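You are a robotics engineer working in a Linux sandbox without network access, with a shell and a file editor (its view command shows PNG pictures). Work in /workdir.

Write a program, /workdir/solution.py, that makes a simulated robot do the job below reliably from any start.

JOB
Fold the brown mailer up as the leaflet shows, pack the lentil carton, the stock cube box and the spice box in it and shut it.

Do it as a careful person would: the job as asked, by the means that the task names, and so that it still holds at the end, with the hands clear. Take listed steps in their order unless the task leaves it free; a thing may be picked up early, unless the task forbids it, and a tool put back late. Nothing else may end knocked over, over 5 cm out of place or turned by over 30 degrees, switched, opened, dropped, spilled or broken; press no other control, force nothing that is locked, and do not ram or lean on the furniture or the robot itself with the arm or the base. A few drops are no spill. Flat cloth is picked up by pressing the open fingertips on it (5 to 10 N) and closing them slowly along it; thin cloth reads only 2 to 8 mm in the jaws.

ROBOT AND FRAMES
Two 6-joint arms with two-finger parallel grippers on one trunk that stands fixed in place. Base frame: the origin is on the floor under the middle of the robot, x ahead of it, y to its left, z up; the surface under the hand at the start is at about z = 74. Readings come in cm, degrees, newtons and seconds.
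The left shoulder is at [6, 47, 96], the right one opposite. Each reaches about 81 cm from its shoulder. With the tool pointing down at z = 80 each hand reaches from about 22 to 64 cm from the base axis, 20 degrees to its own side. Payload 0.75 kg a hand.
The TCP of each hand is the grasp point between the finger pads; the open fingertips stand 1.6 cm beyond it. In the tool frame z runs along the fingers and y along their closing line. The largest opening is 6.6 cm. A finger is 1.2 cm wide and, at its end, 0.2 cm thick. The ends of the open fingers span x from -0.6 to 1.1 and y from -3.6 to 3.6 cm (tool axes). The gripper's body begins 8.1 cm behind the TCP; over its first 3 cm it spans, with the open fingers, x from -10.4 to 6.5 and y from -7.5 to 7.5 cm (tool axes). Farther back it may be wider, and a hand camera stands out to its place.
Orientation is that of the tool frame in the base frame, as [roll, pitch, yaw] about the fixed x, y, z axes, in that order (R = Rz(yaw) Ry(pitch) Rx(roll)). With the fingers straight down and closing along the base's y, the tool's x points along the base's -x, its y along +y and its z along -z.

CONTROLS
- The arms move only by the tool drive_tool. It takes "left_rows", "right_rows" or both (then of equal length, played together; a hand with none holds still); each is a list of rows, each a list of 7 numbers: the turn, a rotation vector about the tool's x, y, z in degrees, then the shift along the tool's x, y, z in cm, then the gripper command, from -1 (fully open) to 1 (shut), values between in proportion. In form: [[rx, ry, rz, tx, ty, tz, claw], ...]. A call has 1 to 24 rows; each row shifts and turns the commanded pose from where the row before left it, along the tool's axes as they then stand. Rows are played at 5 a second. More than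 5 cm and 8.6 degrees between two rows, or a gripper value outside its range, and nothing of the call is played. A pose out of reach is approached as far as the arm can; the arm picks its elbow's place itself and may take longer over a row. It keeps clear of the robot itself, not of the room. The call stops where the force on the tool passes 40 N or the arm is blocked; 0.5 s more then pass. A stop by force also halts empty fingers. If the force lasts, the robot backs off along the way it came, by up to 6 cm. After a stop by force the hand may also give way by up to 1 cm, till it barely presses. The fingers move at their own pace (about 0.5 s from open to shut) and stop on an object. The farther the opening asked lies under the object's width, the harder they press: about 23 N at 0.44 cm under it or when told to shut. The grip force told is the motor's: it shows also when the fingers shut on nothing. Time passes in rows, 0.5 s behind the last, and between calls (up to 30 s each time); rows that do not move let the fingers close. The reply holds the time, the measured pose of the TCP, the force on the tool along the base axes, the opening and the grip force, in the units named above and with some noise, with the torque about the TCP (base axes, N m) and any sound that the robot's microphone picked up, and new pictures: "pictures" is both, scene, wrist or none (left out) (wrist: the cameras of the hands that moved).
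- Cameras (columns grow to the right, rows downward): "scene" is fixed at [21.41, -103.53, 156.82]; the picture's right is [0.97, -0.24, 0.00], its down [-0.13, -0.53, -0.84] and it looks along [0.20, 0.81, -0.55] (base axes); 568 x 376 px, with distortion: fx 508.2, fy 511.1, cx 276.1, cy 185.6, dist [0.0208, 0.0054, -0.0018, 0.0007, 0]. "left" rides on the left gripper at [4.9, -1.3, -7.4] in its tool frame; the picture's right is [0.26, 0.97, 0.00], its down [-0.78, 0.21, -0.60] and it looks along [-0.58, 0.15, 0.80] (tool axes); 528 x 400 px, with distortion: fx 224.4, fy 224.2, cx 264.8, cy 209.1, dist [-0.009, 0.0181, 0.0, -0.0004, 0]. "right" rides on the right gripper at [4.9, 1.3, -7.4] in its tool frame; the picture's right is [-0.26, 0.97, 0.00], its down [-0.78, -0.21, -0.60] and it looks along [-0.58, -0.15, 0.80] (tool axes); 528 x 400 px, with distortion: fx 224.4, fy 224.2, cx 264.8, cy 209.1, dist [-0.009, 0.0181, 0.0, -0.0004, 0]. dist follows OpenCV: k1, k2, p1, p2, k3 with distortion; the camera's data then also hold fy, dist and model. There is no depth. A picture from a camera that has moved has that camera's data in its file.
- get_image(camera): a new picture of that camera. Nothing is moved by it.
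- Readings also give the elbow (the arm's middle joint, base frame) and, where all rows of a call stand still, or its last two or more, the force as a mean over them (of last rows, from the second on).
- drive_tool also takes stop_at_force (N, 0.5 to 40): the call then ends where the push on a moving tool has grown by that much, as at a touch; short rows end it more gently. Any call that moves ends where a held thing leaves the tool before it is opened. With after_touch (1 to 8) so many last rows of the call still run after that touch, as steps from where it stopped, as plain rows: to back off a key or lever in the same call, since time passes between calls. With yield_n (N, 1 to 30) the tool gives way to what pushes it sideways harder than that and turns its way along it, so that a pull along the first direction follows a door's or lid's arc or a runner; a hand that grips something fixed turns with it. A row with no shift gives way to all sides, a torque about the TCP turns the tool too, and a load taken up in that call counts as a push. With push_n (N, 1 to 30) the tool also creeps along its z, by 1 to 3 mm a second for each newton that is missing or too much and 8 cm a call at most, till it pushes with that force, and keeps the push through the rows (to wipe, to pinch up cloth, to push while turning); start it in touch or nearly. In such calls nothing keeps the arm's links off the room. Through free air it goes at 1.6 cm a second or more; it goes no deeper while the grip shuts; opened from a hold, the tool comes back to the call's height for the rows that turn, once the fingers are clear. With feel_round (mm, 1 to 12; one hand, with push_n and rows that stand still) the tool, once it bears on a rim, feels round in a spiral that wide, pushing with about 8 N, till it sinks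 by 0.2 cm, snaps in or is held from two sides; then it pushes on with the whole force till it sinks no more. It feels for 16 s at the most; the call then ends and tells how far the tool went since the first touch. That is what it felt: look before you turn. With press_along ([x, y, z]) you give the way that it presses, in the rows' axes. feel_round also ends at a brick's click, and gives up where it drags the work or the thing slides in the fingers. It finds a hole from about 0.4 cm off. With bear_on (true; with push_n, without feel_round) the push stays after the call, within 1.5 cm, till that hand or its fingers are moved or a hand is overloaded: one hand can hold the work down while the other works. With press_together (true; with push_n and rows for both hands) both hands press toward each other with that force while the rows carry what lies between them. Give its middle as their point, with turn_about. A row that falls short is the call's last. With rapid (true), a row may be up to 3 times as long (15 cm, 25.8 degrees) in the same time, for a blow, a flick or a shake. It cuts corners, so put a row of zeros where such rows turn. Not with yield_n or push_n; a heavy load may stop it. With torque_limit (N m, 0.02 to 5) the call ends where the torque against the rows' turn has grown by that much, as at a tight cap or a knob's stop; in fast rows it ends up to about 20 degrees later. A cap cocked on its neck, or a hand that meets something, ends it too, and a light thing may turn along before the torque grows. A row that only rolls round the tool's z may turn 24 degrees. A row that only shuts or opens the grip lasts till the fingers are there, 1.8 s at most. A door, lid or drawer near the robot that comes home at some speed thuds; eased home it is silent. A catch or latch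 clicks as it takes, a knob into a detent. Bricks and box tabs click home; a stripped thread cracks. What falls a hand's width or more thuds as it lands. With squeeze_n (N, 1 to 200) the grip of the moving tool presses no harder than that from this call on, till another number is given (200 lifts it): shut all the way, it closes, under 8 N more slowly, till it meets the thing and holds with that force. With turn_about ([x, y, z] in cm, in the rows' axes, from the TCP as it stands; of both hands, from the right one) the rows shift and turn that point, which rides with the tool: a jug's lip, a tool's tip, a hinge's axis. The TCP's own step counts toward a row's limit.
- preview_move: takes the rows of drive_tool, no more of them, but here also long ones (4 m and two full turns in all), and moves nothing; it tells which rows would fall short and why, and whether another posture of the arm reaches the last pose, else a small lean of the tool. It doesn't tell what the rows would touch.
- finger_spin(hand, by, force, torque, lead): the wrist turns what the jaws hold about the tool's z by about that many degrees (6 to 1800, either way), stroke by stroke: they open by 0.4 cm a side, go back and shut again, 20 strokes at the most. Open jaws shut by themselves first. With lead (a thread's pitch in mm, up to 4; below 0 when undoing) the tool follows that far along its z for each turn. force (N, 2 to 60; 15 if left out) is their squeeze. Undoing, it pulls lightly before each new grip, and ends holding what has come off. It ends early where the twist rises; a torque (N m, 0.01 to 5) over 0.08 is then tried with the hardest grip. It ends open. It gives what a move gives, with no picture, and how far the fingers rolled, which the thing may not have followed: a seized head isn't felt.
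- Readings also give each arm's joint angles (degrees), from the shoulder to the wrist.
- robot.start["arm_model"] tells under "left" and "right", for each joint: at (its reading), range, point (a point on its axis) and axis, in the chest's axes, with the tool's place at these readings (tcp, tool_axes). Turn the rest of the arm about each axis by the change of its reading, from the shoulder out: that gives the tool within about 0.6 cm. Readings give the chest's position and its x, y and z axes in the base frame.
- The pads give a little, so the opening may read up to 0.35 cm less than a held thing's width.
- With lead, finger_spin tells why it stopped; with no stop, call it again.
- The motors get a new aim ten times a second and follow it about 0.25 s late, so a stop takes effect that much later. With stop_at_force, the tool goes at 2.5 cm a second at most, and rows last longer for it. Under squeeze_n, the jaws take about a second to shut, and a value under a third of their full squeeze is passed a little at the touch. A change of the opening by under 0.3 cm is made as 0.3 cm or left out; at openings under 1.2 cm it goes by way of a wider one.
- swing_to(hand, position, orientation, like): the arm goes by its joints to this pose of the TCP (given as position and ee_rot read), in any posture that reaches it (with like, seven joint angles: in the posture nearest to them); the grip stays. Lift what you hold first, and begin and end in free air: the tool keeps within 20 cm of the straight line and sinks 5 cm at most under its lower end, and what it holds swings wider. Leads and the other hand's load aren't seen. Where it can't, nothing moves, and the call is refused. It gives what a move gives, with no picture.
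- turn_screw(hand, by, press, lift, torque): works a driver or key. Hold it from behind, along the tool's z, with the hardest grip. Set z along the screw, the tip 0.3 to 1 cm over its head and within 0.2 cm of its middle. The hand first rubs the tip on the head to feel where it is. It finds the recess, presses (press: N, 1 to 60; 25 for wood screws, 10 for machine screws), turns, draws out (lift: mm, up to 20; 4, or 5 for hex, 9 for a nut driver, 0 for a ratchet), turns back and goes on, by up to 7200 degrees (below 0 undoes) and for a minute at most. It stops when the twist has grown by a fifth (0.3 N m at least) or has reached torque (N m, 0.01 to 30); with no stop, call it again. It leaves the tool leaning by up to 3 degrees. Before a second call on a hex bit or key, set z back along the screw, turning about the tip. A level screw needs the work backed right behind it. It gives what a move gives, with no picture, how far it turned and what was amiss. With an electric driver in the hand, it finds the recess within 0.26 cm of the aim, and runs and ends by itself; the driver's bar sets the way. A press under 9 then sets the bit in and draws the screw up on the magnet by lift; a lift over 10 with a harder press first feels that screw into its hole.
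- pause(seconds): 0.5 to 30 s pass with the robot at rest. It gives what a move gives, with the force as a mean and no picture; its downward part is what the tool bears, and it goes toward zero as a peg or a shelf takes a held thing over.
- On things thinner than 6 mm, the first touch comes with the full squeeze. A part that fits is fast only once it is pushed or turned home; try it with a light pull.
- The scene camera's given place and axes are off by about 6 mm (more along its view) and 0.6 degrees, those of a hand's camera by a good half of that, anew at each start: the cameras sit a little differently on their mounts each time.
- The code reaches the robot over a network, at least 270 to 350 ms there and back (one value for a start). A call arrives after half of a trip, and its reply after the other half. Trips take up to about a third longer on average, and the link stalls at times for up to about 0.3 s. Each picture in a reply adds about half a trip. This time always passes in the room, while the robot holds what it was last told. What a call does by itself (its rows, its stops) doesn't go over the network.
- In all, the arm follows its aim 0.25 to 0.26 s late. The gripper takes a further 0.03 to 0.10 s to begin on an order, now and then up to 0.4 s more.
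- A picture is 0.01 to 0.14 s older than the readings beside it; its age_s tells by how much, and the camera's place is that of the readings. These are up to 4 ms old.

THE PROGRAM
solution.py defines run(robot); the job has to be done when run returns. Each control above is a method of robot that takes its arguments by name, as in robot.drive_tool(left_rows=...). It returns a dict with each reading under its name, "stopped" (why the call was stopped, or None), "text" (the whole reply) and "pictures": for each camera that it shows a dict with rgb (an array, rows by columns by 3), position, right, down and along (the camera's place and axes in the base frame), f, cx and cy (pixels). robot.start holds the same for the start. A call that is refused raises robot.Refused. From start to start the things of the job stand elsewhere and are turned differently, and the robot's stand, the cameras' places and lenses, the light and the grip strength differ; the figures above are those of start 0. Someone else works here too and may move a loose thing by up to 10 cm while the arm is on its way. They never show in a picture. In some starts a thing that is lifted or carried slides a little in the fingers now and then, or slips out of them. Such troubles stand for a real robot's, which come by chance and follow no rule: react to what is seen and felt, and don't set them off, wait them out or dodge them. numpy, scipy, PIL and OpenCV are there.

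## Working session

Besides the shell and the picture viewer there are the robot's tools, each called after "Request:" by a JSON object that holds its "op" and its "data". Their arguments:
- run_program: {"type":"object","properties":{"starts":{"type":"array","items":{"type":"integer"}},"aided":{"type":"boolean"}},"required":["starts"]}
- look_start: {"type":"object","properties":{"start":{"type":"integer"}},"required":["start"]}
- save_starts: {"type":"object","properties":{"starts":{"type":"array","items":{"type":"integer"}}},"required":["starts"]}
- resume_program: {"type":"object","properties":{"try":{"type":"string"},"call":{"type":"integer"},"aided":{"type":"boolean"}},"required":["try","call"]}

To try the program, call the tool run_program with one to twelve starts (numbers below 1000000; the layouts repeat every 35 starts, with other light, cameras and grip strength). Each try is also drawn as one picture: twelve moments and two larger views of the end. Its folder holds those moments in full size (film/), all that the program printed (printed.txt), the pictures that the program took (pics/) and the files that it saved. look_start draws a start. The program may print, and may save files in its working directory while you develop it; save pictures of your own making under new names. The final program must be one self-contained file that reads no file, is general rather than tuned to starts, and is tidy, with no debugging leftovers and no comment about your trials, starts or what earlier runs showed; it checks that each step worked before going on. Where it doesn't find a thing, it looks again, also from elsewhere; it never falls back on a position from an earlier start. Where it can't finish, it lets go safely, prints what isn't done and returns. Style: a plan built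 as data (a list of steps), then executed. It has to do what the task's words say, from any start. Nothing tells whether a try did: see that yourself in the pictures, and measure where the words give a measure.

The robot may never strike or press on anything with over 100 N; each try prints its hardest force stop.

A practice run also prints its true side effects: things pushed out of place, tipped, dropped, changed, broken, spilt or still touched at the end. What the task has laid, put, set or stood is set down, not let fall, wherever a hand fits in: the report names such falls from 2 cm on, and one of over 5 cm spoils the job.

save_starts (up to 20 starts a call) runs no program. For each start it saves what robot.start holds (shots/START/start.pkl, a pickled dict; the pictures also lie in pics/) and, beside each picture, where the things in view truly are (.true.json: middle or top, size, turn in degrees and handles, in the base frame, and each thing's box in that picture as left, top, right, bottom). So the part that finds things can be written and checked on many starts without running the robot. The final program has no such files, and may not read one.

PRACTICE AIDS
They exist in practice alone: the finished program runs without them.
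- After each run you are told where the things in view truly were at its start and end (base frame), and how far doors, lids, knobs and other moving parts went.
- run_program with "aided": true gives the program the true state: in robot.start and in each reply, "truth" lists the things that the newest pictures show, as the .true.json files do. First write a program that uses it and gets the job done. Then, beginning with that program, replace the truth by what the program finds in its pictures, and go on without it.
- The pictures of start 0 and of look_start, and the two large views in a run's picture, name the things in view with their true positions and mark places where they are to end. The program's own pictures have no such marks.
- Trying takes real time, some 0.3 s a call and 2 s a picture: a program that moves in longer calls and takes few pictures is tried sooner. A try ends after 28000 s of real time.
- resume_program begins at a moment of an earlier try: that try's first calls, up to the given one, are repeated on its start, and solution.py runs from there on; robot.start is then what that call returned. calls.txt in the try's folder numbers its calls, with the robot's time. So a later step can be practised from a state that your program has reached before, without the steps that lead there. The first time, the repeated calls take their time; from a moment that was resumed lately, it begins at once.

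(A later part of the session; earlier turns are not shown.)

```bash
cd /workdir && cat src/j_fold.py src/k_plan.py
```

```text
# ---------------------------------------------------------------- folding
#
# Folded card springs back by about two fifths, so each crease is bent well past the angle it is to keep.

def on_panel(name, point, **angles):
    """Where a point of the right half of the flat blank is, with the creases bent so."""
    return panel_frames({key.replace("_", " "): angle for key, angle in angles.items()})[name].out(point)


def let_set(cell, seconds):
    """Keeps a crease bent for a while, so that it takes its set."""
    cell.take(cell.robot.pause(seconds=seconds))


def press_floor(hand, spot, axes, opening, force):
    """Holds the mailer down with the fingertips on its floor."""
    hand.go(hand.at((spot[0], -12, 10), axes, opening), hand.at((*spot, 8), axes), hand.at((*spot, 1.1), axes),
            settle=0.15)
    hand.go(hand.at((*spot, 0.45), axes, pace=0.3), hand.at((*spot, 0.45), axes, push=-force * Z))


def lift_off(hand, *then):
    hand.go(hand.here(), hand.here(1.5 * Z), *then)


def leave_floor(hand):
    lift_off(hand, hand.here(8 * Z), hand.here((0, -14, 12)))


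def over_rim(hand, z, lean=37, **more):
    """A goal for the shut fingers over the hand's own side wall."""
    return hand.at((-3, -8.8, z), (90, lean, 0), 0, **more)


def press_rim(hand, force, lean=37):
    """The way onto the rim of the side wall, ending with that push."""
    return [over_rim(hand, 9, lean), over_rim(hand, 7.2, lean), over_rim(hand, 5.9, lean, pace=0.3),
            over_rim(hand, 5.9, lean, push=-force * Z)]


def leave_rim(hand):
    return [hand.here(), hand.here(1.5 * Z, pace=0.5), hand.here((-2, -10, 7))]


def drag_blank(cell, place, x, opening):
    """Slides the blank there under the fingertips of both hands."""
    start, target = cell.box, on_table(*place)

    def path(*heights, frame=start, **more):
        return lambda hand: [hand.at((x, -12, z), (90, 20, 0), opening, frame=frame, **more) for z in heights]

    def drag(hand):
        first, last = (path(0.45, frame=frame, pace=0.6, push=-6 * Z)(hand)[0] for frame in (start, target))
        way = last.tip.p - first.tip.p
        return [first, last._replace(push=last.push + 2 * way / max(0.8, np.linalg.norm(way)))]
    both(cell, path(7, 4, 1), settle=0.15)
    both(cell, path(0.45, pace=0.3))
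    both(cell, drag)
    cell.box = target
    both(cell, path(0.45, 4, 11, frame=target))


def lift_edge(cell, name, x, y, rock):
    """Presses the card with one fingertip, hooks its edge with the other and rocks back, to bend the edge up."""
    hand, span = cell.hands[name], 6.2

    def outer(inward, z, lean, **more):
        return hand.at((x, y + inward, z), (90, lean, 90), span, finger=-Y, **more)

    def inner(inward, z, lean, opening=span, **more):
        return hand.at((x, y + inward + span, z), (90, lean, 90), span, finger=Y, **more)._replace(opening=opening)

    hand.swing(outer(-0.9, 12, 2))
    hand.go(outer(-0.9, 6, 2), outer(-0.9, 1, 1), inner(-0.9, 0.9, 0), settle=0.15)
    hand.go(inner(-0.9, 0.3, 0, pace=0.3), inner(-0.9, 0.3, 0, push=-9 * Z))
    card = hand.finger_height(Y)
    hand.go(inner(-0.9, card + 0.2, 0, pace=0.3), outer(-0.9, card - 0.1, 5, pace=0.3),
            outer(-0.9, card - 0.3, 5, push=-9 * Z))
    table = hand.finger_height(-Y)
    tilt = np.clip(np.degrees((card - table) / span) + 0.4, 0.5, 5)
    z, press = card + 0.08, 2 * Y - 24 * Z
    hand.go(outer(-0.9, table + 0.05, tilt + 1.5, push=-Z), outer(0.2, table + 0.05, tilt + 1.5, pace=0.25, push=-Z),
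            inner(0.2, z, tilt, pace=0.2, push=-Z), inner(0.2, z, tilt, push=-24 * Z), inner(0.2, z, tilt, push=press))
    hand.go(inner(0.2, z, tilt, 0, push=press), squeeze_n=7.5)
    if hand.arm.width > span - 0.7:
        hand.go(inner(0.2, z, -4, 0, pace=2, push=press), inner(0.2, z + 0.1, -rock, 0, pace=2, push=press - 3 * Z))
    opening = min(WIDEST, hand.arm.width + 0.6)
    hand.go(hand.here(opening=opening), hand.here(0.5 * Z, opening, 0.5), squeeze_n=200)
    hand.go(hand.here((0, -0.6, 1.5), WIDEST, 0.5), inner(-0.5, 7, 0, WIDEST), inner(-0.5, 12, 0, WIDEST))


def raise_wall(cell, name, wall, skew, hold):
    """Takes a wall by its lifted ear and swings it over, while the other hand holds the floor down."""
    hand, s, top = cell.hands[name], 1 if wall == "back" else -1, 158
    ear = f"right {wall} ear"

    def grip(angle):
        slant = np.interp(angle, (10, 60), (skew, 28))
        bend = np.interp(angle, (0, 10, 85, 100, 160), (50, 50, 0, -3, -42))
        held = Frame((s * 8.9, -10.4, CARD / 2), tool_axes((-s * sind(slant), cosd(slant), 0), (-s, 0, 0)))
        return panel_frames({wall: angle, ear: bend})[ear] @ held

    def swung(angle, peak=0, opening=0, pace=1.2):
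        bending = max(0, angle - max(0, 0.55 * (max(angle, peak) - 12))) / 7.2
        inward = np.interp(angle, (0, 20, 70, 90, 120, 160), (0, 4, 6, 10, 12, 4))
        push = bending * vec(-s * sind(angle), 0, cosd(angle)) - inward * vec(s * cosd(angle), 0, sind(angle))
        return hand.at(grip(angle).p, grip(angle).R, opening, pace, push)

    def under(y, z, opening=4, pace=2.5):
        return hand.at((s * 8.9, y, z), grip(0).R, opening, pace, finger=-Z)

    press_floor(hand.other, *hold, 22)
    hand.go(hand.at((0, -26, 16), (60, 0, 0)))
    hand.swing(hand.at((s * 6, -21, 14), grip(0).R), wrist=-1)
    hand.go(under(-16.6, 6), under(-16.6, 1.5), under(-16, 0.8, pace=0.4), settle=0.15)
    hand.go(under(-11, 0.8, pace=0.7), under(-10.8, 0.9, 3, 0.1), under(-10.6, 0.9, 2, 0.1), under(-10.4, 0.9, 1, 0.1),
            swung(0, opening=1, pace=0.3), settle=0.2)
    hand.go(swung(0), squeeze_n=200)
    if hand.arm.width < 0.08:
        raise Failed(f"the {wall} ear is not between the fingers")
    hand.go(*map(swung, np.linspace(9, 98, 10)), carrying=True)
    lift_off(hand.other, hand.other.at((-2 - s, -7, 7), (80, 25, 0)), hand.other.at((-4, -24, 11), (90, 15, 0)))
    hand.go(*map(swung, np.linspace(104, top, 10)), carrying=True)
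    let_set(cell, 15)
    hand.go(*[swung(angle, top, pace=1.5) for angle in np.linspace(top, 85, 8)[1:]], swung(85)._replace(push=0 * Z))
    hand.go(hand.here(opening=3))
    hand.go(hand.here(back=9), hand.here((0, -4, 4), back=9))


def fold_ears(cell, name):
    """Sweeps this side's ears in with the shut fingers."""
    hand, top = cell.hands[name], 166
    press_floor(hand.other, (-1.5, -4), (90, 20, 0), 3.6, 14)
    for wall, s, headings in (("back", 1, (100, 88, 72, 64)), ("front", -1, (85, 90, 102, 114))):
        ear, first = f"right {wall} ear", cell.angles.get(f"{name} {wall} ear", 0)

        def behind(angle, gap=0.3, out=4.0, pace=2.5):
            spot = panel_frames({wall: cell.angles[wall], ear: angle})[ear].out((s * 8.5, -9.5 - out, -gap))
            axes = (np.interp(angle, (0, 90, 140, 170), headings), np.interp(angle, (0, 90), (42, 54)), 0)
            return hand.at(spot, axes, 0, pace)
        if first < 55:
            start = behind(first - 5, 1.6, 7) if first < 40 else behind(first, 3)
            hand.go(hand.at((0, -21, 12), (90, 45, 0), 0), start._replace(tip=Frame(6 * Z) @ start.tip), start,
                    behind(first - 5, 1.3), *[behind(angle, pace=1) for angle in np.linspace(first - 5, top, 9)])
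            let_set(cell, 3)
            hand.go(*[behind(angle, pace=1.5) for angle in np.linspace(top, 60, 5)],
                    behind(55, 1.5), hand.at((s * 3, -17, 9), (90, 45, 0)))
    hand.go(hand.at((0, -21, 12), (90, 45, 0)))
    leave_floor(hand.other)


def square_walls(cell):
    """Pushes the front and back walls upright, where the ears' friction on the floor keeps them."""
    hand = cell.hands["left"]
    press_floor(hand.other, (-1.8, -4.5), (90, 18, -90), 0, 16)
    axes = (75, 45, 0)
    hand.go(hand.at((-9, -16, 12), axes, 0), hand.at((-10, -8, 8), axes), hand.at((-9, -7.5, 4.5), axes),
            hand.at((-5.9, -7.5, 4.5), axes, pace=0.5), hand.at((-8, -7.5, 4.5), axes, pace=0.3),
            hand.at((-9, -16, 10), axes))
    axes = (100, 50, 0)
    hand.go(hand.at((12, -19, 11), axes), hand.at((12, -11.5, 11), axes), hand.at((5.6, -11.5, 11), axes, pace=0.5),
            hand.at((9.5, -11.5, 11), axes, pace=0.3), hand.at((10, -19, 11), axes), hand.at((-1, -22, 13), (90, 45, 0)))
    leave_floor(hand.other)


def roll_side(cell, name):
    """Lifts the side, rolls it over the ears and presses its tabs into the floor."""
    hand, holder, x = cell.hands[name], cell.hands[name].other, -3.3
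    rim_stands = cell.angles.get(holder.name + " outer", 0) > 80

    def scoop(y, z, pace=2.5):
        return hand.at((0, y, z), (90, 55, 90), 5, pace, finger=-Z)

    def raised(outer, inner):
        return scoop(*on_panel("right inner", (0, -19.92, -0.1), right_outer=outer, right_top=inner,
                               right_inner=inner)[1:], pace=1)

    def lead(y, z, opening, pace=2.5, lean=55, push=(0, 0, 0)):
        axes = rot_y(-np.interp(lean, (28, 48), (13, 0))) @ posture(90, lean, 90)
        return hand.at((x, y, z), axes, opening, pace, push, finger=Y)

    def astride(y, z, lean=0):
        return lead(y, z, (y + 10) / cosd(lean), 1, lean)

    if rim_stands:
        holder.go(*press_rim(holder, 20))
    else:
        press_floor(holder, (-1.8, -4.5), (90, 18, -90), 0, 16)
    hand.swing(hand.at((-1, -22, 14), (90, 45, 90)))
    if cell.angles.get(name + " outer", 0) < 38:
        hand.go(scoop(-23.5, 7), scoop(-23.5, 1.8), scoop(-23, 0.75, 0.4), settle=0.15)
        hand.go(scoop(-20, 0.75, 0.6), raised(10, 12), raised(22, 12), raised(40, 12), raised(64, 16), raised(40, 11),
                scoop(-22, 5.5), scoop(-23, 7))
        hand.go(lead(-23, 6.5, 0), lead(-19, 6, 0), lead(-14.5, 7, 0, 1), lead(-11.5, 7.6, 0, 0.8),
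                lead(-10.6, 7.8, 1.5, 0.8))
        hand.go(lead(-9.4, 7.9, 2.5, 0.5), lead(-8.4, 7.7, 3, 0.5))
    else:
        hand.go(lead(-17, 7.9, 5.5), lead(-13, 7.9, 5.5, 1), lead(-9.5, 8.6, 5, 0.6), lead(-7.2, 8.2, 5, 0.4))
    hand.go(lead(-7.3, 6.8, 3.9, 0.4, 46), lead(-7.3, 5.4, 3.9, 0.3, 46, -8 * Z))
    let_set(cell, 5)
    if hand.finger_height(Y) > 5.9:
        raise Failed(f"the {name} side does not fold in")
    hand.go(*[astride(*spot) for spot in ((-7.3, 5.1, 46), (-7, 4.8, 40), (-6.5, 4.4, 30), (-6, 3.9, 20),
                                          (-5.7, 3.3, 10), (-5.6, 2.7))])
    let_set(cell, 3)
    clicks = cell.clicks
    hand.go(*[astride(*spot) for spot in ((-5.8, 2.1), (-6.1, 1.5), (-6.5, 1.1), (-6.9, 1), (-7.3, 1), (-7.7, 1.2),
                                          (-8.1, 1.4), (-8.5, 1.7))])
    for _ in range(3):
        hand.go(lead(-8.5, 2, 1.9, 0.3, 0))
        hand.go(hand.here(opening=0), squeeze_n=12)
        hand.go(hand.here(-0.7 * Z, 0, 0.15, -15 * Z))
        hand.go(hand.here())
        hand.go(hand.here(opening=1.5), squeeze_n=200)
        if cell.clicks >= clicks + 2:
            break
    hand.go(hand.here(opening=2.5), hand.here(7.5 * Z, pace=1.5))
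    hand.go(hand.at((-3.5, -16, 11), (90, 35, 90)), hand.at((-3.5, -18, 13), (90, 35, 0)))
    if rim_stands:
        holder.go(*leave_rim(holder))
    else:
        leave_floor(holder)


def seat_sides(cell):
    both(cell, lambda hand: press_rim(hand, 15))
    both(cell, leave_rim)


def slide_box(cell, place):
    """Slides the open box there with the fingertips on its rims, or on the side that still lies flat."""
    def contact(hand, height, pace=2.5, push=0):
        if cell.angles.get(hand.name + " outer", 0) > 80:
            return over_rim(hand, 5.8 + height, pace=pace, push=-push * Z)
        return hand.at((-3, -13, 0.4 + height), (90, 30, 0), 0, pace, -push * Z)
    if near(cell.box, on_table(*place), 1, 2.5):
        return
    both(cell, lambda hand: [contact(hand, 4), contact(hand, 1.2)], settle=0.2)
    both(cell, lambda hand: [contact(hand, 0, 0.3), contact(hand, 0, push=4)])
    cell.box = on_table(*place)
    both(cell, lambda hand: [contact(hand, 0, 0.8, 4)])
    both(cell, leave_rim)


FLAP_REST = 60


def bend_flap(cell):
    """Takes the tuck flap by its faces and creases it toward the inside."""
    hand, top = cell.hands["right"], 116
    held = Frame((26.18, -4.6, CARD / 2), tool_axes((-cosd(63), sind(63), 0), (sind(63), cosd(63), 0)))

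    def bent(lid, flap, opening=0, back=0, **more):
        pose = panel_frames({"back": 90, "lid": lid, "flap": flap})["flap"] @ held @ Frame(-back * Z)
        return hand.at(pose.p, pose.R, opening, **more)

    lid, flap = cell.angles["back"] + cell.angles.get("lid", 0) - 90, cell.angles.get("flap", 0)
    hand.other.go(*press_rim(hand.other, 12))
    hand.swing(bent(lid, flap, back=8))
    hand.go(bent(lid, flap, 5, back=8), bent(lid, flap, 5))
    hand.go(bent(lid, flap))
    if hand.arm.width < 0.08:
        raise Failed("the flap is not between the fingers")
    hand.go(*[bent(min(angle / 3, 3), angle, pace=1.5, push=1.2 * X) for angle in np.linspace(flap, top, 9)[1:]])
    let_set(cell, 2)
    if hand.arm.width < 0.08:
        raise Failed("the flap has slid out of the fingers")
    cell.angles["flap"] = cell.locked["flap"] = FLAP_REST
    hand.go(*[bent(2, angle, pace=1.5) for angle in np.linspace(top, 62, 5)[1:]])
    hand.go(bent(2, 62, 3))
    hand.go(bent(2, 62, 3, back=6), hand.here((-3, -8, 0), back=6))
    hand.other.go(*leave_rim(hand.other))


def fold_wing(cell, name):
    """Sweeps a wing of the lid in, while the other hand holds the box down by the goods in it."""
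    hand, holder, top = cell.hands[name], cell.hands[name].other, 165
    lid = cell.angles["back"] + cell.angles["lid"] - 90

    def behind(angle, gap=0.3, out=3.4, load=1.0, pace=2.5):
        force = load * 11 / out
        wing = panel_frames({"back": 90, "lid": lid + 1.83 * force * cosd(angle), "right wing": angle})["right wing"]
        axes = (np.interp(angle, (0, 90, 140, 170), (105, 88, 72, 62)), 54, 0)
        return hand.at(wing.out((16.1, -8.72 - out, -gap)), axes, 0, pace, force * wing.R[:, 2])

    way = [holder.at((-7, -14, 13), (30, 25, 180), 0), holder.at((-4, -2, 9), PACKING), holder.at((-0.5, -1.2, 4), PACKING)]
    holder.swing(way[0])
    holder.go(*way, holder.at((-0.3, -1.2, 2.8), PACKING), settle=0.15)
    holder.go(holder.at((-0.3, -1.2, 2.25), PACKING, pace=0.3), holder.at((-0.3, -1.2, 2.25), PACKING, push=-22 * Z))
    first = cell.angles.get(name + " wing", 0)
    hand.swing(hand.at((2, -22, 15), (100, 54, 0)))
    hand.go(hand.at((4, -21, 13), (100, 54, 0), 0), behind(first, 2.2, 7.4 if first < 45 else 3.4, 0),
            behind(first, 2, load=0), behind(first, load=0, pace=1),
            *[behind(angle, pace=1) for angle in np.linspace(first + 12, top, 10)])
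    let_set(cell, 3)
    hand.go(*[behind(angle, load=max(0, (angle - 95) / (top - 95)), pace=1.5) for angle in np.linspace(top, 80, 5)],
            behind(70, 1.5, load=0), hand.at((0, -18, 12), (90, 45, 0)), hand.at((-3, -22, 14), (90, 30, 0)))
    lift_off(holder, *reversed(way), holder.at((-8, -19, 15), (30, 25, 180)))


LID_Y, LID_LEAN = -1.0, 58


def tuck_flap(hand, lid):
    """Pinches the flap toward the lid and brings the lid down till the flap's edge is inside the front wall."""
    def pinch(lid, flap, on_flap=3.0, on_lid=3.0, gap=0.0, off=0.0, push=(0, 0), pace=2.5):
        frames = panel_frames({"back": 90, "lid": lid, "flap": flap})
        a = frames["flap"].out((23.18 + on_flap, LID_Y, -CARD / 2 - off))
        b = frames["lid"].out((23.18 - on_lid, LID_Y, -CARD / 2 - gap))
        axes = rot_y(-np.degrees(np.arctan2(b[2] - a[2], b[0] - a[0]))) @ posture(90, LID_LEAN, 180)
        return hand.at((a + b) / 2 + 0.5 * axes[:, 0], axes, min(WIDEST, np.linalg.norm(b - a)), pace,
                       frames["lid"].R @ (-push[0], 0, push[1]))

    def bend(flap, on_lid, gap):
        force = 0.072 * max(0, flap - FLAP_REST)
        return pinch(lid + force * (11.48 * cosd(flap) + 4.3) / 1.8, flap, 4.3, on_lid, gap,
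                     push=(force * sind(flap), force * cosd(flap)), pace=0.7)

    start = pinch(lid, FLAP_REST, 4.3, 0, 1.2, 1)
    hand.go(start._replace(tip=Frame(3 * Z) @ start.tip), start)
    hand.go(bend(FLAP_REST, 0.3, 1.2), bend(75, 1, 1.3), bend(88, 1.8, 1.3), bend(100, 2.4, 1), bend(114, 3, 0.4))
    hand.go(*[pinch(angle, 114, push=(3, 1.2), pace=1) for angle in (lid + 8, 20, 28) if angle > lid],
            *[pinch(angle, 114, push=(force, 1.5), pace=0.8)
              for angle, force in ((36, 2.5), (44, 2), (52, 1.5), (58, 1.5)) if angle > lid],
            *[pinch(angle, flap, push=(1.5, 1.8), pace=0.5) for angle, flap in ((63, 114), (68, 113), (72, 111))])


def shut_lid(cell):
    """Tucks the flap in, unless it is in already, and presses the lid home with one fingertip."""
    hand, lid = cell.hands["right"], cell.angles["back"] + cell.angles["lid"] - 90

    def on_lid(angle, opening=6, tilt=6, gap=0.15, pace=0.5, force=0):
        axes = rot_y(-tilt) @ posture(90, LID_LEAN, 180)
        spot = on_panel("lid", (20.18, LID_Y, -gap), back=90, lid=angle) + 0.5 * axes[:, 0]
        return hand.at(spot, axes, opening, pace, -force * Z, finger=X)

    cell.locked.pop("flap", None)
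    hand.swing(hand.at((3, -12, 24), (90, LID_LEAN, 180)))
    if lid < 66:
        tuck_flap(hand, lid)
        let_set(cell, 3)
        hand.go(on_lid(72, 4.2, 28, force=1), on_lid(72, 5.2, 18, force=1), on_lid(73, 6, 10, force=1))
    else:
        hand.go(on_lid(lid, gap=4, pace=2.5), on_lid(lid))
    hand.go(*[on_lid(angle, force=2) for angle in (80, 87) if angle > lid], on_lid(90, force=5))
    let_set(cell, 5)
    hand.go(on_lid(90, gap=1, pace=0.4), on_lid(90, gap=6, pace=2.5), hand.at((-3, -16, 17), (90, LID_LEAN, 180)))


# ---------------------------------------------------------------- the plan

class Step(NamedTuple):
    """What to do, and how to tell that it worked."""
    words: str
    action: Callable
    arguments: tuple
    check: Callable
    tries: int = 3


def folded(**ranges):
    """A check that these creases stand at angles within (least, usual, most)."""
    ranges = {name.replace("_", " "): angles for name, angles in ranges.items()}

    def check(cell):
        look(cell, {name: usual for name, (_, usual, _) in ranges.items()})
        return all(least <= cell.angles[name] <= most for name, (least, _, most) in ranges.items())
    return check


def placed(place, distance=1.3, angle=3):
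    def check(cell):
        look(cell)
        return near(cell.box, on_table(*place), distance, angle)
    return check


def is_locked(cell):
    """Whether both sides stand; from then on the creases of the box's body are known to be square."""
    if not folded(left_outer=SQUARE, right_outer=SQUARE)(cell):
        return False
    cell.locked = {name: 90 for name in PANELS if name.endswith(("front", "back", "ear", "outer", "top", "inner"))}
    cell.angles.update(cell.locked)
    return True


def goods_steps(words, action, check, goods):
    return [Step(words.format(good.name), action, (good,), lambda cell, good=good: check(cell, good), 4) for good in goods]


FIRST_PLACE, SECOND_PLACE, THIRD_PLACE, PACKING_PLACE = (33.8, 1.5, 14), (42.2, 3.8, 1), (41.5, 10.5, 0), (38.5, 1, 0)
LIFTED, STANDING, TURNED_IN, SQUARE = (10, 16, 40), (70, 83, 100), (55, 93, 120), (80, 90, 98)

PLAN = [
    Step("find the blank", survey, (), is_surveyed),
    *goods_steps("set the {} aside", set_aside, is_aside, GOODS),
    Step("slide the blank between the hands", drag_blank, (FIRST_PLACE, 3, WIDEST), placed(FIRST_PLACE), 7),
    Step("lift the right side's edge", lift_edge, ("right", 0, -21.97, 42), folded(right_inner=LIFTED), 5),
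    Step("lift the right front ear", lift_edge, ("right", -8.6, -15.03, 40), folded(right_front_ear=LIFTED), 5),
    Step("lift the left side's edge", lift_edge, ("left", 0, -21.97, 42), folded(left_inner=LIFTED), 5),
    Step("lift the left back ear", lift_edge, ("left", 8.6, -15.03, 37), folded(left_back_ear=LIFTED), 5),
    Step("raise the back wall", raise_wall, ("left", "back", 28, ((-3, 0), (70, 35, 0), 5)),
         folded(back=STANDING, lid=(-15, 0, 15), left_back_ear=(-40, 0, 40), right_back_ear=(-40, -10, 40))),
    Step("slide the blank outward", drag_blank, (SECOND_PLACE, -2.5, 5), placed(SECOND_PLACE), 7),
    Step("raise the front wall", raise_wall, ("right", "front", 5, ((-1.2, -1), (82, 20, 0), 3.6)),
         folded(front=STANDING, left_front_ear=(-40, -5, 40), right_front_ear=(-40, 0, 40))),
    Step("fold the right ears in", fold_ears, ("right",), folded(right_front_ear=TURNED_IN, right_back_ear=TURNED_IN)),
    Step("fold the left ears in", fold_ears, ("left",), folded(left_front_ear=TURNED_IN, left_back_ear=TURNED_IN)),
    Step("push the walls upright", square_walls, (), folded(front=SQUARE, back=SQUARE)),
    Step("roll the left side in", roll_side, ("left",), folded(left_outer=SQUARE, left_top=(50, 88, 120), left_inner=(60, 92, 130))),
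    Step("slide the box to the left", slide_box, (THIRD_PLACE,), placed(THIRD_PLACE, 1.5, 4), 4),
    Step("roll the right side in", roll_side, ("right",), folded(right_outer=SQUARE, right_top=(50, 88, 120), right_inner=(60, 92, 130))),
    Step("press the sides home", seat_sides, (), is_locked),
    Step("slide the box between the hands", slide_box, (PACKING_PLACE,), placed(PACKING_PLACE), 4),
    *goods_steps("pack the {}", pack, is_packed, (LENTILS, STOCK)),
    Step("make room between them", make_gap, (), has_gap),
    *goods_steps("pack the {}", pack, is_packed, (SPICE,)),
    Step("make room for the wings", close_up, (), lambda cell: not in_way_of_wings(cell)),
    Step("crease the tuck flap", bend_flap, (), lambda cell: folded(lid=(-15, 1, 20))(cell) and "flap" in cell.locked),
    Step("fold the left wing in", fold_wing, ("left",), folded(left_wing=(78, 95, 115))),
    Step("fold the right wing in", fold_wing, ("right",), folded(right_wing=(78, 95, 115))),
    Step("set the box straight", slide_box, (PACKING_PLACE,), placed(PACKING_PLACE, 1.5, 4), 4),
    Step("shut the lid", shut_lid, (), folded(lid=(85, 90, 96), flap=(75, 90, 105))),
]


def back_off(cell):
    """Lets go of the card and draws both hands back into free air."""
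    for hand in cell.hands.values():
        for path in (lambda: [hand.here(opening=min(WIDEST, hand.arm.width + 1.2))],
                     lambda: [hand.here(0.5 * Z, pace=0.5), hand.here(0.5 * Z, back=7)],
                     lambda: [hand.here((0, -4, max(0, TABLE + 13 - cell.planned_tip(hand.name).p[2])))]):
            try:
                hand.go(*path(), squeeze_n=200)
            except (Failed, cell.robot.Refused):
                continue


def carry_out(cell, step):
    """Does a step till its check passes; returns what was amiss if it never does."""
    trouble = None
    for _ in range(step.tries):
        try:
            step.action(cell, *step.arguments)
        except (Failed, cell.robot.Refused) as error:
            trouble = str(error)
            back_off(cell)
        try:
            if step.check(cell):
                return None
            trouble = trouble or "it does not look right"
        except (Failed, cell.robot.Refused) as error:
            trouble = str(error)
    return trouble


def run(robot):
    cell = Cell(robot)
    for number, step in enumerate(PLAN):
        trouble = carry_out(cell, step)
        if trouble:
            print(f"Could not {step.words}: {trouble}.")
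            print("Not done: " + "; ".join(left.words for left in PLAN[number:]) + ".")
            return
    print("The mailer is folded, packed and shut.")
```

```bash
cd /workdir && cat src/g_track.py src/i_goods.py
```

```text
# ---------------------------------------------------------------- following the mailer as it is folded

RIMS = {name: np.concatenate([np.linspace([*a, CARD / 2], [*b, CARD / 2], 1 + int(np.hypot(*np.subtract(b, a)) / 3),
                                          endpoint=False) for a, b in zip(panel[3], np.roll(panel[3], -1, axis=0))])
        for name, panel in PANELS.items()}
RIM_ENDS = np.cumsum([len(rim) for rim in RIMS.values()])[:-1]


def mailer_rims(box, angles):
    frames = panel_frames(angles)
    return box.out(np.concatenate([frames[name].out(rim) for name, rim in RIMS.items()]))


def mailer_mask(picture, rims, shrink=1):
    """The pixels that the mailer covers, in the picture shrunk by that factor."""
    mask = np.zeros(picture.grey[::shrink, ::shrink].shape, np.uint8)
    for rim in np.split(np.round(16 / shrink * picture.project(rims)).astype(np.int32), RIM_ENDS):
        cv2.fillPoly(mask, [rim], 1, shift=4)
    return mask


def rough_fit(pictures, box, angles, doubts):
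    """Climbs to the place and angles that cover most brown; very doubtful angles are tried over their whole range."""
    names = list(doubts)
    spread = np.r_[2.0, 2.0, 6.0, [doubts[name] for name in names]]
    start = np.r_[0.0, 0.0, 0.0, [angles.get(name, 0.0) for name in names]]

    browns = [picture.brown[::2, ::2] * (2 * np.linalg.norm(picture.frame.p - box.p) / picture.focal[0]) ** 2
              for picture in pictures]

    def score(x):
        rims = mailer_rims(box.shifted(*x[:3]), {**angles, **dict(zip(names, x[3:]))})
        fit = sum(brown[mailer_mask(picture, rims, 2) > 0].sum() for picture, brown in zip(pictures, browns))
        return fit - 1.5 * np.minimum(((x - start) / spread) ** 2, 3).sum()

    best, x = score(start), start
    for scale in (2, 1, 1, 0.5, 0.25):
        for _ in range(5):
            before = best
            for index, step in enumerate(scale * np.r_[1.5, 1.5, 4, np.full(len(names), 6)]):
                values = [x[index] - step, x[index] + step]
                if spread[index] >= 25 and scale >= 1:
                    values = np.arange(-10, 111, 8)
                elif index >= 3 and scale > 1:
                    values = []
                for value in values:
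                    trial = np.r_[x[:index], value, x[index + 1:]]
                    result = score(trial)
                    if result > best:
                        best, x = result, trial
            if best < before + 2:
                break
    return box.shifted(*x[:3]), {**angles, **dict(zip(names, x[3:]))}


def fine_fit(pictures, box, angles, expected, doubts):
    """Fits the place and the angles to the edges against the background; also tells what share of them fits."""
    names = list(doubts)
    count = 3 + len(names)
    wobble = [[0.12] * 3 + [0.35] * 3 if picture.hand else [0.05] * 3 + [0.04] * 3 for picture in pictures]
    spread = np.concatenate([[1.0, 1.0, 3.0], [doubts[name] for name in names], *wobble])
    prior = np.zeros(len(spread))
    prior[3:count] = [expected.get(name, 0.0) for name in names]
    x = np.zeros(len(spread))
    x[3:count] = [angles.get(name, 0.0) for name in names]
    cameras = [picture.frame for picture in pictures]

    def unpack(x):
        return box.shifted(*x[:3]), {**angles, **dict(zip(names, x[3:count]))}, [
            camera.nudged(six) for camera, six in zip(cameras, x[count:].reshape(-1, 6))]

    def gaps(x):
        place, folds, frames = unpack(x)
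        panels, result = panel_frames(folds), []
        for picture, frame, (owners, flat, seen, normal, _) in zip(pictures, frames, edges):
            points = flat.copy()
            for name in set(owners):
                points[owners == name] = panels[name].out(flat[owners == name])
            result.append(((picture.project(place.out(points), frame) - seen) * normal).sum(axis=1))
        return np.concatenate(result)

    for reach in (4.0, 2.5, 2.0):
        place, folds, frames = unpack(x)
        edges, scale = [], []
        for picture, frame in zip(pictures, frames):
            size = 3 if picture.hand else 1
            edges.append(measure_skyline(picture, place, folds, reach * size, frame))
            scale += [0.3 * reach * size] * len(edges[-1][0])
        scale = np.array(scale)
        for _ in range(2):
            weight = 1 / (scale * (1 + (gaps(x) / scale) ** 2))
            x, information = least_squares(lambda x: np.r_[gaps(x) * weight, (x - prior) / spread], x, 1)
    place, folds, _ = unpack(x)
    return place, folds, (abs(gaps(x)) < scale).sum() / max(80, sum(edge[4] for edge in edges))


READY = [((-7, -21, 15), (75, 10, 0)), ((-3, -25, 11), (95, 30, 0)), ((-8, -13, 21), (30, 0, 0))]


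def make_ready(hand, number=0):
    """Takes a hand that is in free air to where its camera sees the mailer."""
    centre = on_table(np.clip(hand.cell.box.p[0], 32, 42), np.clip(hand.cell.box.p[1], -4, 8), 0)
    goal = hand.at(*READY[number], WIDEST, frame=centre)
    hand.swing(goal)
    if hand.arm.opening < WIDEST:
        hand.go(goal)


def look(cell, expected=None, hands=HANDS):
    """Finds the mailer's place and folds anew; the folds in `expected` have just been worked on."""
    angles = {**cell.angles, **(expected or {})}
    doubts = {name: 30 if name in (expected or {}) else 4 for name in angles if name not in cell.locked}
    for number in range(len(READY)):
        for hand in hands:
            make_ready(cell.hands[hand], number)
        pictures = [cell.picture(camera) for camera in ("scene", *hands)]
        for x, y in ((0, 0), (7, 0), (-7, 0), (0, 7), (0, -7)):
            box, folds = rough_fit(pictures, cell.box.shifted(x, y, 0), angles, doubts)
            box, folds, share = fine_fit(pictures, box, folds, angles, doubts)
            if share > 0.5:
                cell.box, cell.angles = box, folds
                return pictures
    raise Failed("the mailer cannot be made out")


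# ---------------------------------------------------------------- finding the goods

class Good(NamedTuple):
    """A small box: its size and colour, the hand that takes it, where it waits and its y in the mailer."""
    name: str
    length: float
    width: float
    hues: tuple
    saturation: float
    hand: str
    aside: tuple
    slot: float


THICK = 1.8
LENTILS = Good("lentil carton", 9.0, 5.0, (14, 26), 0.22, "left", (50.5, 36.5, 8), 3.4)
STOCK = Good("stock cube box", 6.5, 4.5, (80, 150), 0.13, "left", (56, 28, 8), -3.65)
SPICE = Good("spice box", 5.5, 4.5, (-15, 13), 0.22, "right", (58.5, -22.5, 0), -0.6)
GOODS = (LENTILS, STOCK, SPICE)


def good_evidence(cell, picture, good):
    """1 where the picture has this good's colour, a little under 0 where it shows something else.

    In glare orange pales to the hue of card, so clear of the mailer that hue counts as well.
    """
    low, high = good.hues
    tinted = (picture.hue > low) & (picture.saturation > good.saturation) & (picture.free > 0)
    mailer = cv2.dilate(mailer_mask(picture, mailer_rims(cell.box, cell.angles)), np.ones((15, 15), np.uint8))
    pale = tinted & (picture.hue < high + 8) & (picture.rgb[..., 0] > 225) & (mailer == 0)
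    evidence = np.where(tinted & (picture.hue < high) | pale, 1, -0.25 * picture.free)
    return cv2.GaussianBlur(evidence.astype(np.float32), (0, 0), 1)


def fit_good(cell, picture, good, guess):
    """The good's place close to this one, and the share of its outline that has its colour."""
    evidence = good_evidence(cell, picture, good)
    corners = [(x * good.length / 2, y * good.width / 2, z) for x in (-1, 1) for y in (-1, 1) for z in (0, THICK)]

    def outline(x):
        return cv2.convexHull(np.round(16 * picture.project(guess.shifted(*x).out(corners))).astype(np.int32))

    def score(x):
        mask = cv2.fillConvexPoly(np.zeros(evidence.shape, np.uint8), outline(x), 1, shift=4)
        return cv2.mean(evidence, mask)[0] * cv2.countNonZero(mask) / area

    area = max(1, cv2.contourArea(outline((0, 0, 0))) / 256)
    starts = [climb(score, (0, 0, yaw), (1, 1, 10), (1,)) for yaw in (0, -45, 45, 90)]
    x, share = climb(score, max(starts, key=lambda start: start[1])[0], (1, 1, 8), (0.5, 0.25, 0.12, 0.06))
    place = guess.shifted(*x)
    return place.shifted(0, 0, -180 * np.round(place.yaw / 180)), share


def search_good(cell, picture, good):
    """The best match for the good anywhere on the free part of the table."""
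    grid, pixels, shown = top_view(picture, TABLE + THICK / 2, 0.5)
    evidence = picture.sample(good_evidence(cell, picture, good), pixels) * shown
    match = cv2.blur(evidence, (9, 9)) - 0.7 * cv2.blur(evidence, (29, 29))
    x, y = grid[..., 0], grid[..., 1]
    match[(x < 20) | (x > 68) | (y > 45) | (y < np.where(x < 48, -27, -40))] = -1
    return fit_good(cell, picture, good, on_table(*grid[np.unravel_index(match.argmax(), match.shape)][:2], 0))


SEARCH_POSES = [((38, -26, 22), (0, 0, 0)), ((28, -33, 22), (0, -15, 0)), ((28, -16, 22), (30, -5, 0))]


def find_good(cell, good):
    """Looks for the good with the scene camera, and then with its hand's camera from several places."""
    hand = cell.hands[good.hand]
    for pose in (None, *SEARCH_POSES):
        if pose:
            hand.swing(hand.at(*pose, frame=on_table(0, 0, 0)))
        place, share = search_good(cell, cell.picture(hand.name if pose else "scene"), good)
        if share > (0.35 if pose else 0.5):
            cell.goods[good] = place
            return place
    raise Failed(f"the {good.name} is not to be seen")


# ---------------------------------------------------------------- moving the goods

GRIP = 14
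PACKING = (0, 15, 180)
OVER_WALLS = 9.0


def hover(hand, axes, place, back, x=0.0, opening=None):
    """The goal for taking a good that lies there, drawn back along the fingers."""
    return hand.at(vec(x, 0, 0.65) - back * posture(*axes)[:, 2], axes, opening, frame=place)


def take_good(cell, good, axes, low=0.0):
    """Comes down on the good, watching that it stays where it is, and grips it across its width."""
    hand, place = cell.hands[good.hand], cell.goods[good]
    hand.swing(hover(hand, axes, place, 12))
    for back in (7, 2.5):
        hand.go(hover(hand, axes, place, back, opening=WIDEST), settle=0.2)
        seen, share = fit_good(cell, cell.picture(hand.name), good, place)
        if share < 0.3 or np.linalg.norm(seen.p - place.p) > (3 if back > 3 else 1.5):
            raise Failed(f"the {good.name} is no longer where it was")
        place = cell.goods[good] = seen
    opening = min(WIDEST, good.width + 1.3)
    hand.go(hover(hand, axes, place, 2, opening=opening), settle=0.15)
    hand.go(hover(hand, axes, place.nudged([0, 0, low, 0, 0, 0]), 0)._replace(pace=0.7), settle=0.15)
    hand.go(hand.here(opening=0), squeeze_n=GRIP)
    if abs(hand.arm.width - good.width + 0.1) > 0.45:
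        raise Failed(f"the {good.name} is not between the fingers")


def put_good(cell, good, axes, place, low=0.0, opening=1.2):
    """Lowers the good till it rests there, lets go and lifts the fingers clear of it."""
    hand = cell.hands[good.hand]

    def over(height, **more):
        return hand.at((0, 0, 0.65 + low + height), axes, frame=place, **more)
    hand.go(over(2.3, pace=1.5), settle=0.12, carrying=True)
    hand.go(over(0.5, pace=0.6), over(-0.1, pace=0.3), carrying=True)
    hand.go(hand.here(opening=min(WIDEST, good.width + opening)), squeeze_n=200)
    cell.goods[good] = place
    hand.go(over(2.5, pace=1), over(OVER_WALLS))


def set_aside(cell, good):
    """Moves the good out of the room that the folding takes."""
    hand, aside = cell.hands[good.hand], on_table(*good.aside)
    place = find_good(cell, good)
    if near(place, aside, 2.0, 15):
        return

    def margin(choice):
        skew, lean = choice
        poses = [hover(hand, (heading, lean, 0), spot, back) for heading, spot in ((skew, place), (0, aside))
                 for back in (0, 7)]
        return min(20 - 0.1 * abs(lean - 14) - 0.7 * abs(skew), *(hand.arm.margin(pose.tip) for pose in poses))
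    skew, lean = max(((skew, lean) for skew in (0, 15, -15) for lean in (0, 8, 15, 22, 30, 38, 44)), key=margin)
    if margin((skew, lean)) < 1:
        raise Failed(f"the {good.name} is out of reach")
    take_good(cell, good, (skew, lean, 0))
    hand.go(hand.here(2.8 * Z, pace=1), hand.at((0, 0, 3.4), (0, lean, 0), frame=aside), carrying=True)
    put_good(cell, good, (0, lean, 0), aside)


def is_aside(cell, good):
    make_ready(cell.hands[good.hand])
    return near(find_good(cell, good), on_table(*good.aside), 2.5, 20)


# ---------------------------------------------------------------- packing

GAP = (2.3, -3.5)
OUTSIDE = ((-5, -24, 15), PACKING)


def slot(cell, y):
    return cell.box @ Frame((0.4, y, CARD))


def corners_in_box(cell, good):
    corners = [(x * good.length / 2, y * good.width / 2, 0) for x in (-1, 1) for y in (-1, 1)]
    return cell.box.into(cell.goods[good].out(corners))


def look_inside(cell, hand, goods):
    """Where these goods lie in the mailer's frame, as the hand's camera sees them from above."""
    hand.go(hand.at((-1.5, 0, 11), PACKING, WIDEST))
    picture, places = cell.picture(hand.name), []
    box, _, share = fine_fit([picture], rough_fit([picture], cell.box, cell.angles, {})[0], cell.angles, {}, {})
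    if share > 0.3:
        cell.box = box
    for good in goods:
        place, share = fit_good(cell, picture, good, cell.goods[good])
        if share < 0.25:
            raise Failed(f"the {good.name} is not in its place in the mailer")
        cell.goods[good] = place
        places.append(cell.box.inverse() @ place)
    return places


def way_in(hand):
    """The way in over the mailer's side, clear of the lid."""
    return [hand.at((-1, y, OVER_WALLS + 0.6), PACKING) for y in (-24, -10)]


def enter(hand):
    hand.swing(hand.at(*OUTSIDE))
    hand.go(*way_in(hand))


def leave(hand):
    hand.go(*reversed(way_in(hand)), hand.at(*OUTSIDE))


def pack(cell, good):
    """Lays the good on the mailer's floor; the last one goes into the gap between the others."""
    hand, place, low, opening = cell.hands[good.hand], slot(cell, good.slot), 0.0, 0.9
    if good is SPICE:
        middle = (corners_in_box(cell, LENTILS)[:, 1].min() + corners_in_box(cell, STOCK)[:, 1].max()) / 2
        place, low, opening = slot(cell, middle), 0.4, 0.45
    lying = find_good(cell, good)
    if min(hand.arm.margin(hover(hand, PACKING, lying, back).tip) for back in (0, 12)) < 1:
        set_aside(cell, good)
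    take_good(cell, good, PACKING, low)
    hand.go(hand.here(2.8 * Z, pace=1), *way_in(hand), hand.at((-0.6, 0, OVER_WALLS), PACKING, frame=place),
            carrying=True)
    put_good(cell, good, PACKING, place, low + 0.3 * (good is SPICE), opening)
    look_inside(cell, hand, [good])
    leave(hand)


def is_packed(cell, good):
    """Whether the good lies on the floor, clear of where the flap comes down."""
    return (abs(corners_in_box(cell, good)[:, :2] - (0.4, 0)) < (5.6, 9.2)).all()


def make_gap(cell):
    """Pushes the two goods in the mailer toward its sides with the shut fingers."""
    hand = cell.hands["right"]
    enter(hand)
    left, right = look_inside(cell, hand, (LENTILS, STOCK))
    middle = (corners_in_box(cell, LENTILS)[:, 1].min() + corners_in_box(cell, STOCK)[:, 1].max()) / 2
    hand.other.go(*press_rim(hand.other, 12, 55))
    hand.go(hand.at((0.7, middle, 7), PACKING, 0), hand.at((0.7, middle, 3), PACKING), settle=0.15)
    hand.go(hand.at((0.7, middle, 0.8), PACKING, pace=0.7))
    for good, place, side, edge in zip(GOODS, (left, right), (1, -1), GAP):
        def beside(y, **more):
            return hand.at((place.p[0] + 0.35, y, 0.8), (6.5 * side, *PACKING[1:]), **more)
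        hand.go(beside(middle, pace=0.7), beside(edge - 0.77 * side, pace=0.25), settle=0.1)
        cell.goods[good] = slot(cell, edge + side * good.width / 2)
    hand.go(hand.at((0.7, SPICE.slot, 0.8), PACKING, pace=0.7), hand.at((0.7, SPICE.slot, OVER_WALLS), PACKING))
    hand.other.go(*leave_rim(hand.other))
    look_inside(cell, hand, (LENTILS, STOCK))
    leave(hand)


def has_gap(cell):
    return corners_in_box(cell, LENTILS)[:, 1].min() - corners_in_box(cell, STOCK)[:, 1].max() > SPICE.width + 0.6


def in_way_of_wings(cell):
    """The goods that lie where a wing comes down, each with the y of its outer edge."""
    edges = {good: abs(corners_in_box(cell, good)[:, 1]).max() for good in (LENTILS, STOCK)}
    return {good: edge for good, edge in edges.items() if edge > 7.55}


def close_up(cell):
    """Pushes those goods in from the side wall, with the hand astride it."""
    for good, edge in in_way_of_wings(cell).items():
        hand = cell.hands["left" if good is LENTILS else "right"]
        x, gap = cell.box.into(cell.goods[good].p)[0] + 0.35, edge / 2 + 4.6

        def astride(y, z, pace=2.5):
            return hand.at((x, -y, z), (6.5, *PACKING[1:]), 5, pace, finger=Y)
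        hand.other.go(*press_rim(hand.other, 12))
        hand.swing(hand.at(*OUTSIDE))
        hand.go(astride(7.9, OVER_WALLS), astride(7.9, 4.5), astride(gap, 2.9), settle=0.12)
        hand.go(astride(gap, 0.9, 0.4), astride(7.8, 0.9, 0.15), settle=0.1)
        hand.go(astride(8.1, 2.9, 0.5), astride(8.1, OVER_WALLS))
        hand.other.go(*leave_rim(hand.other))
        look_inside(cell, hand, GOODS)
        leave(hand)
```

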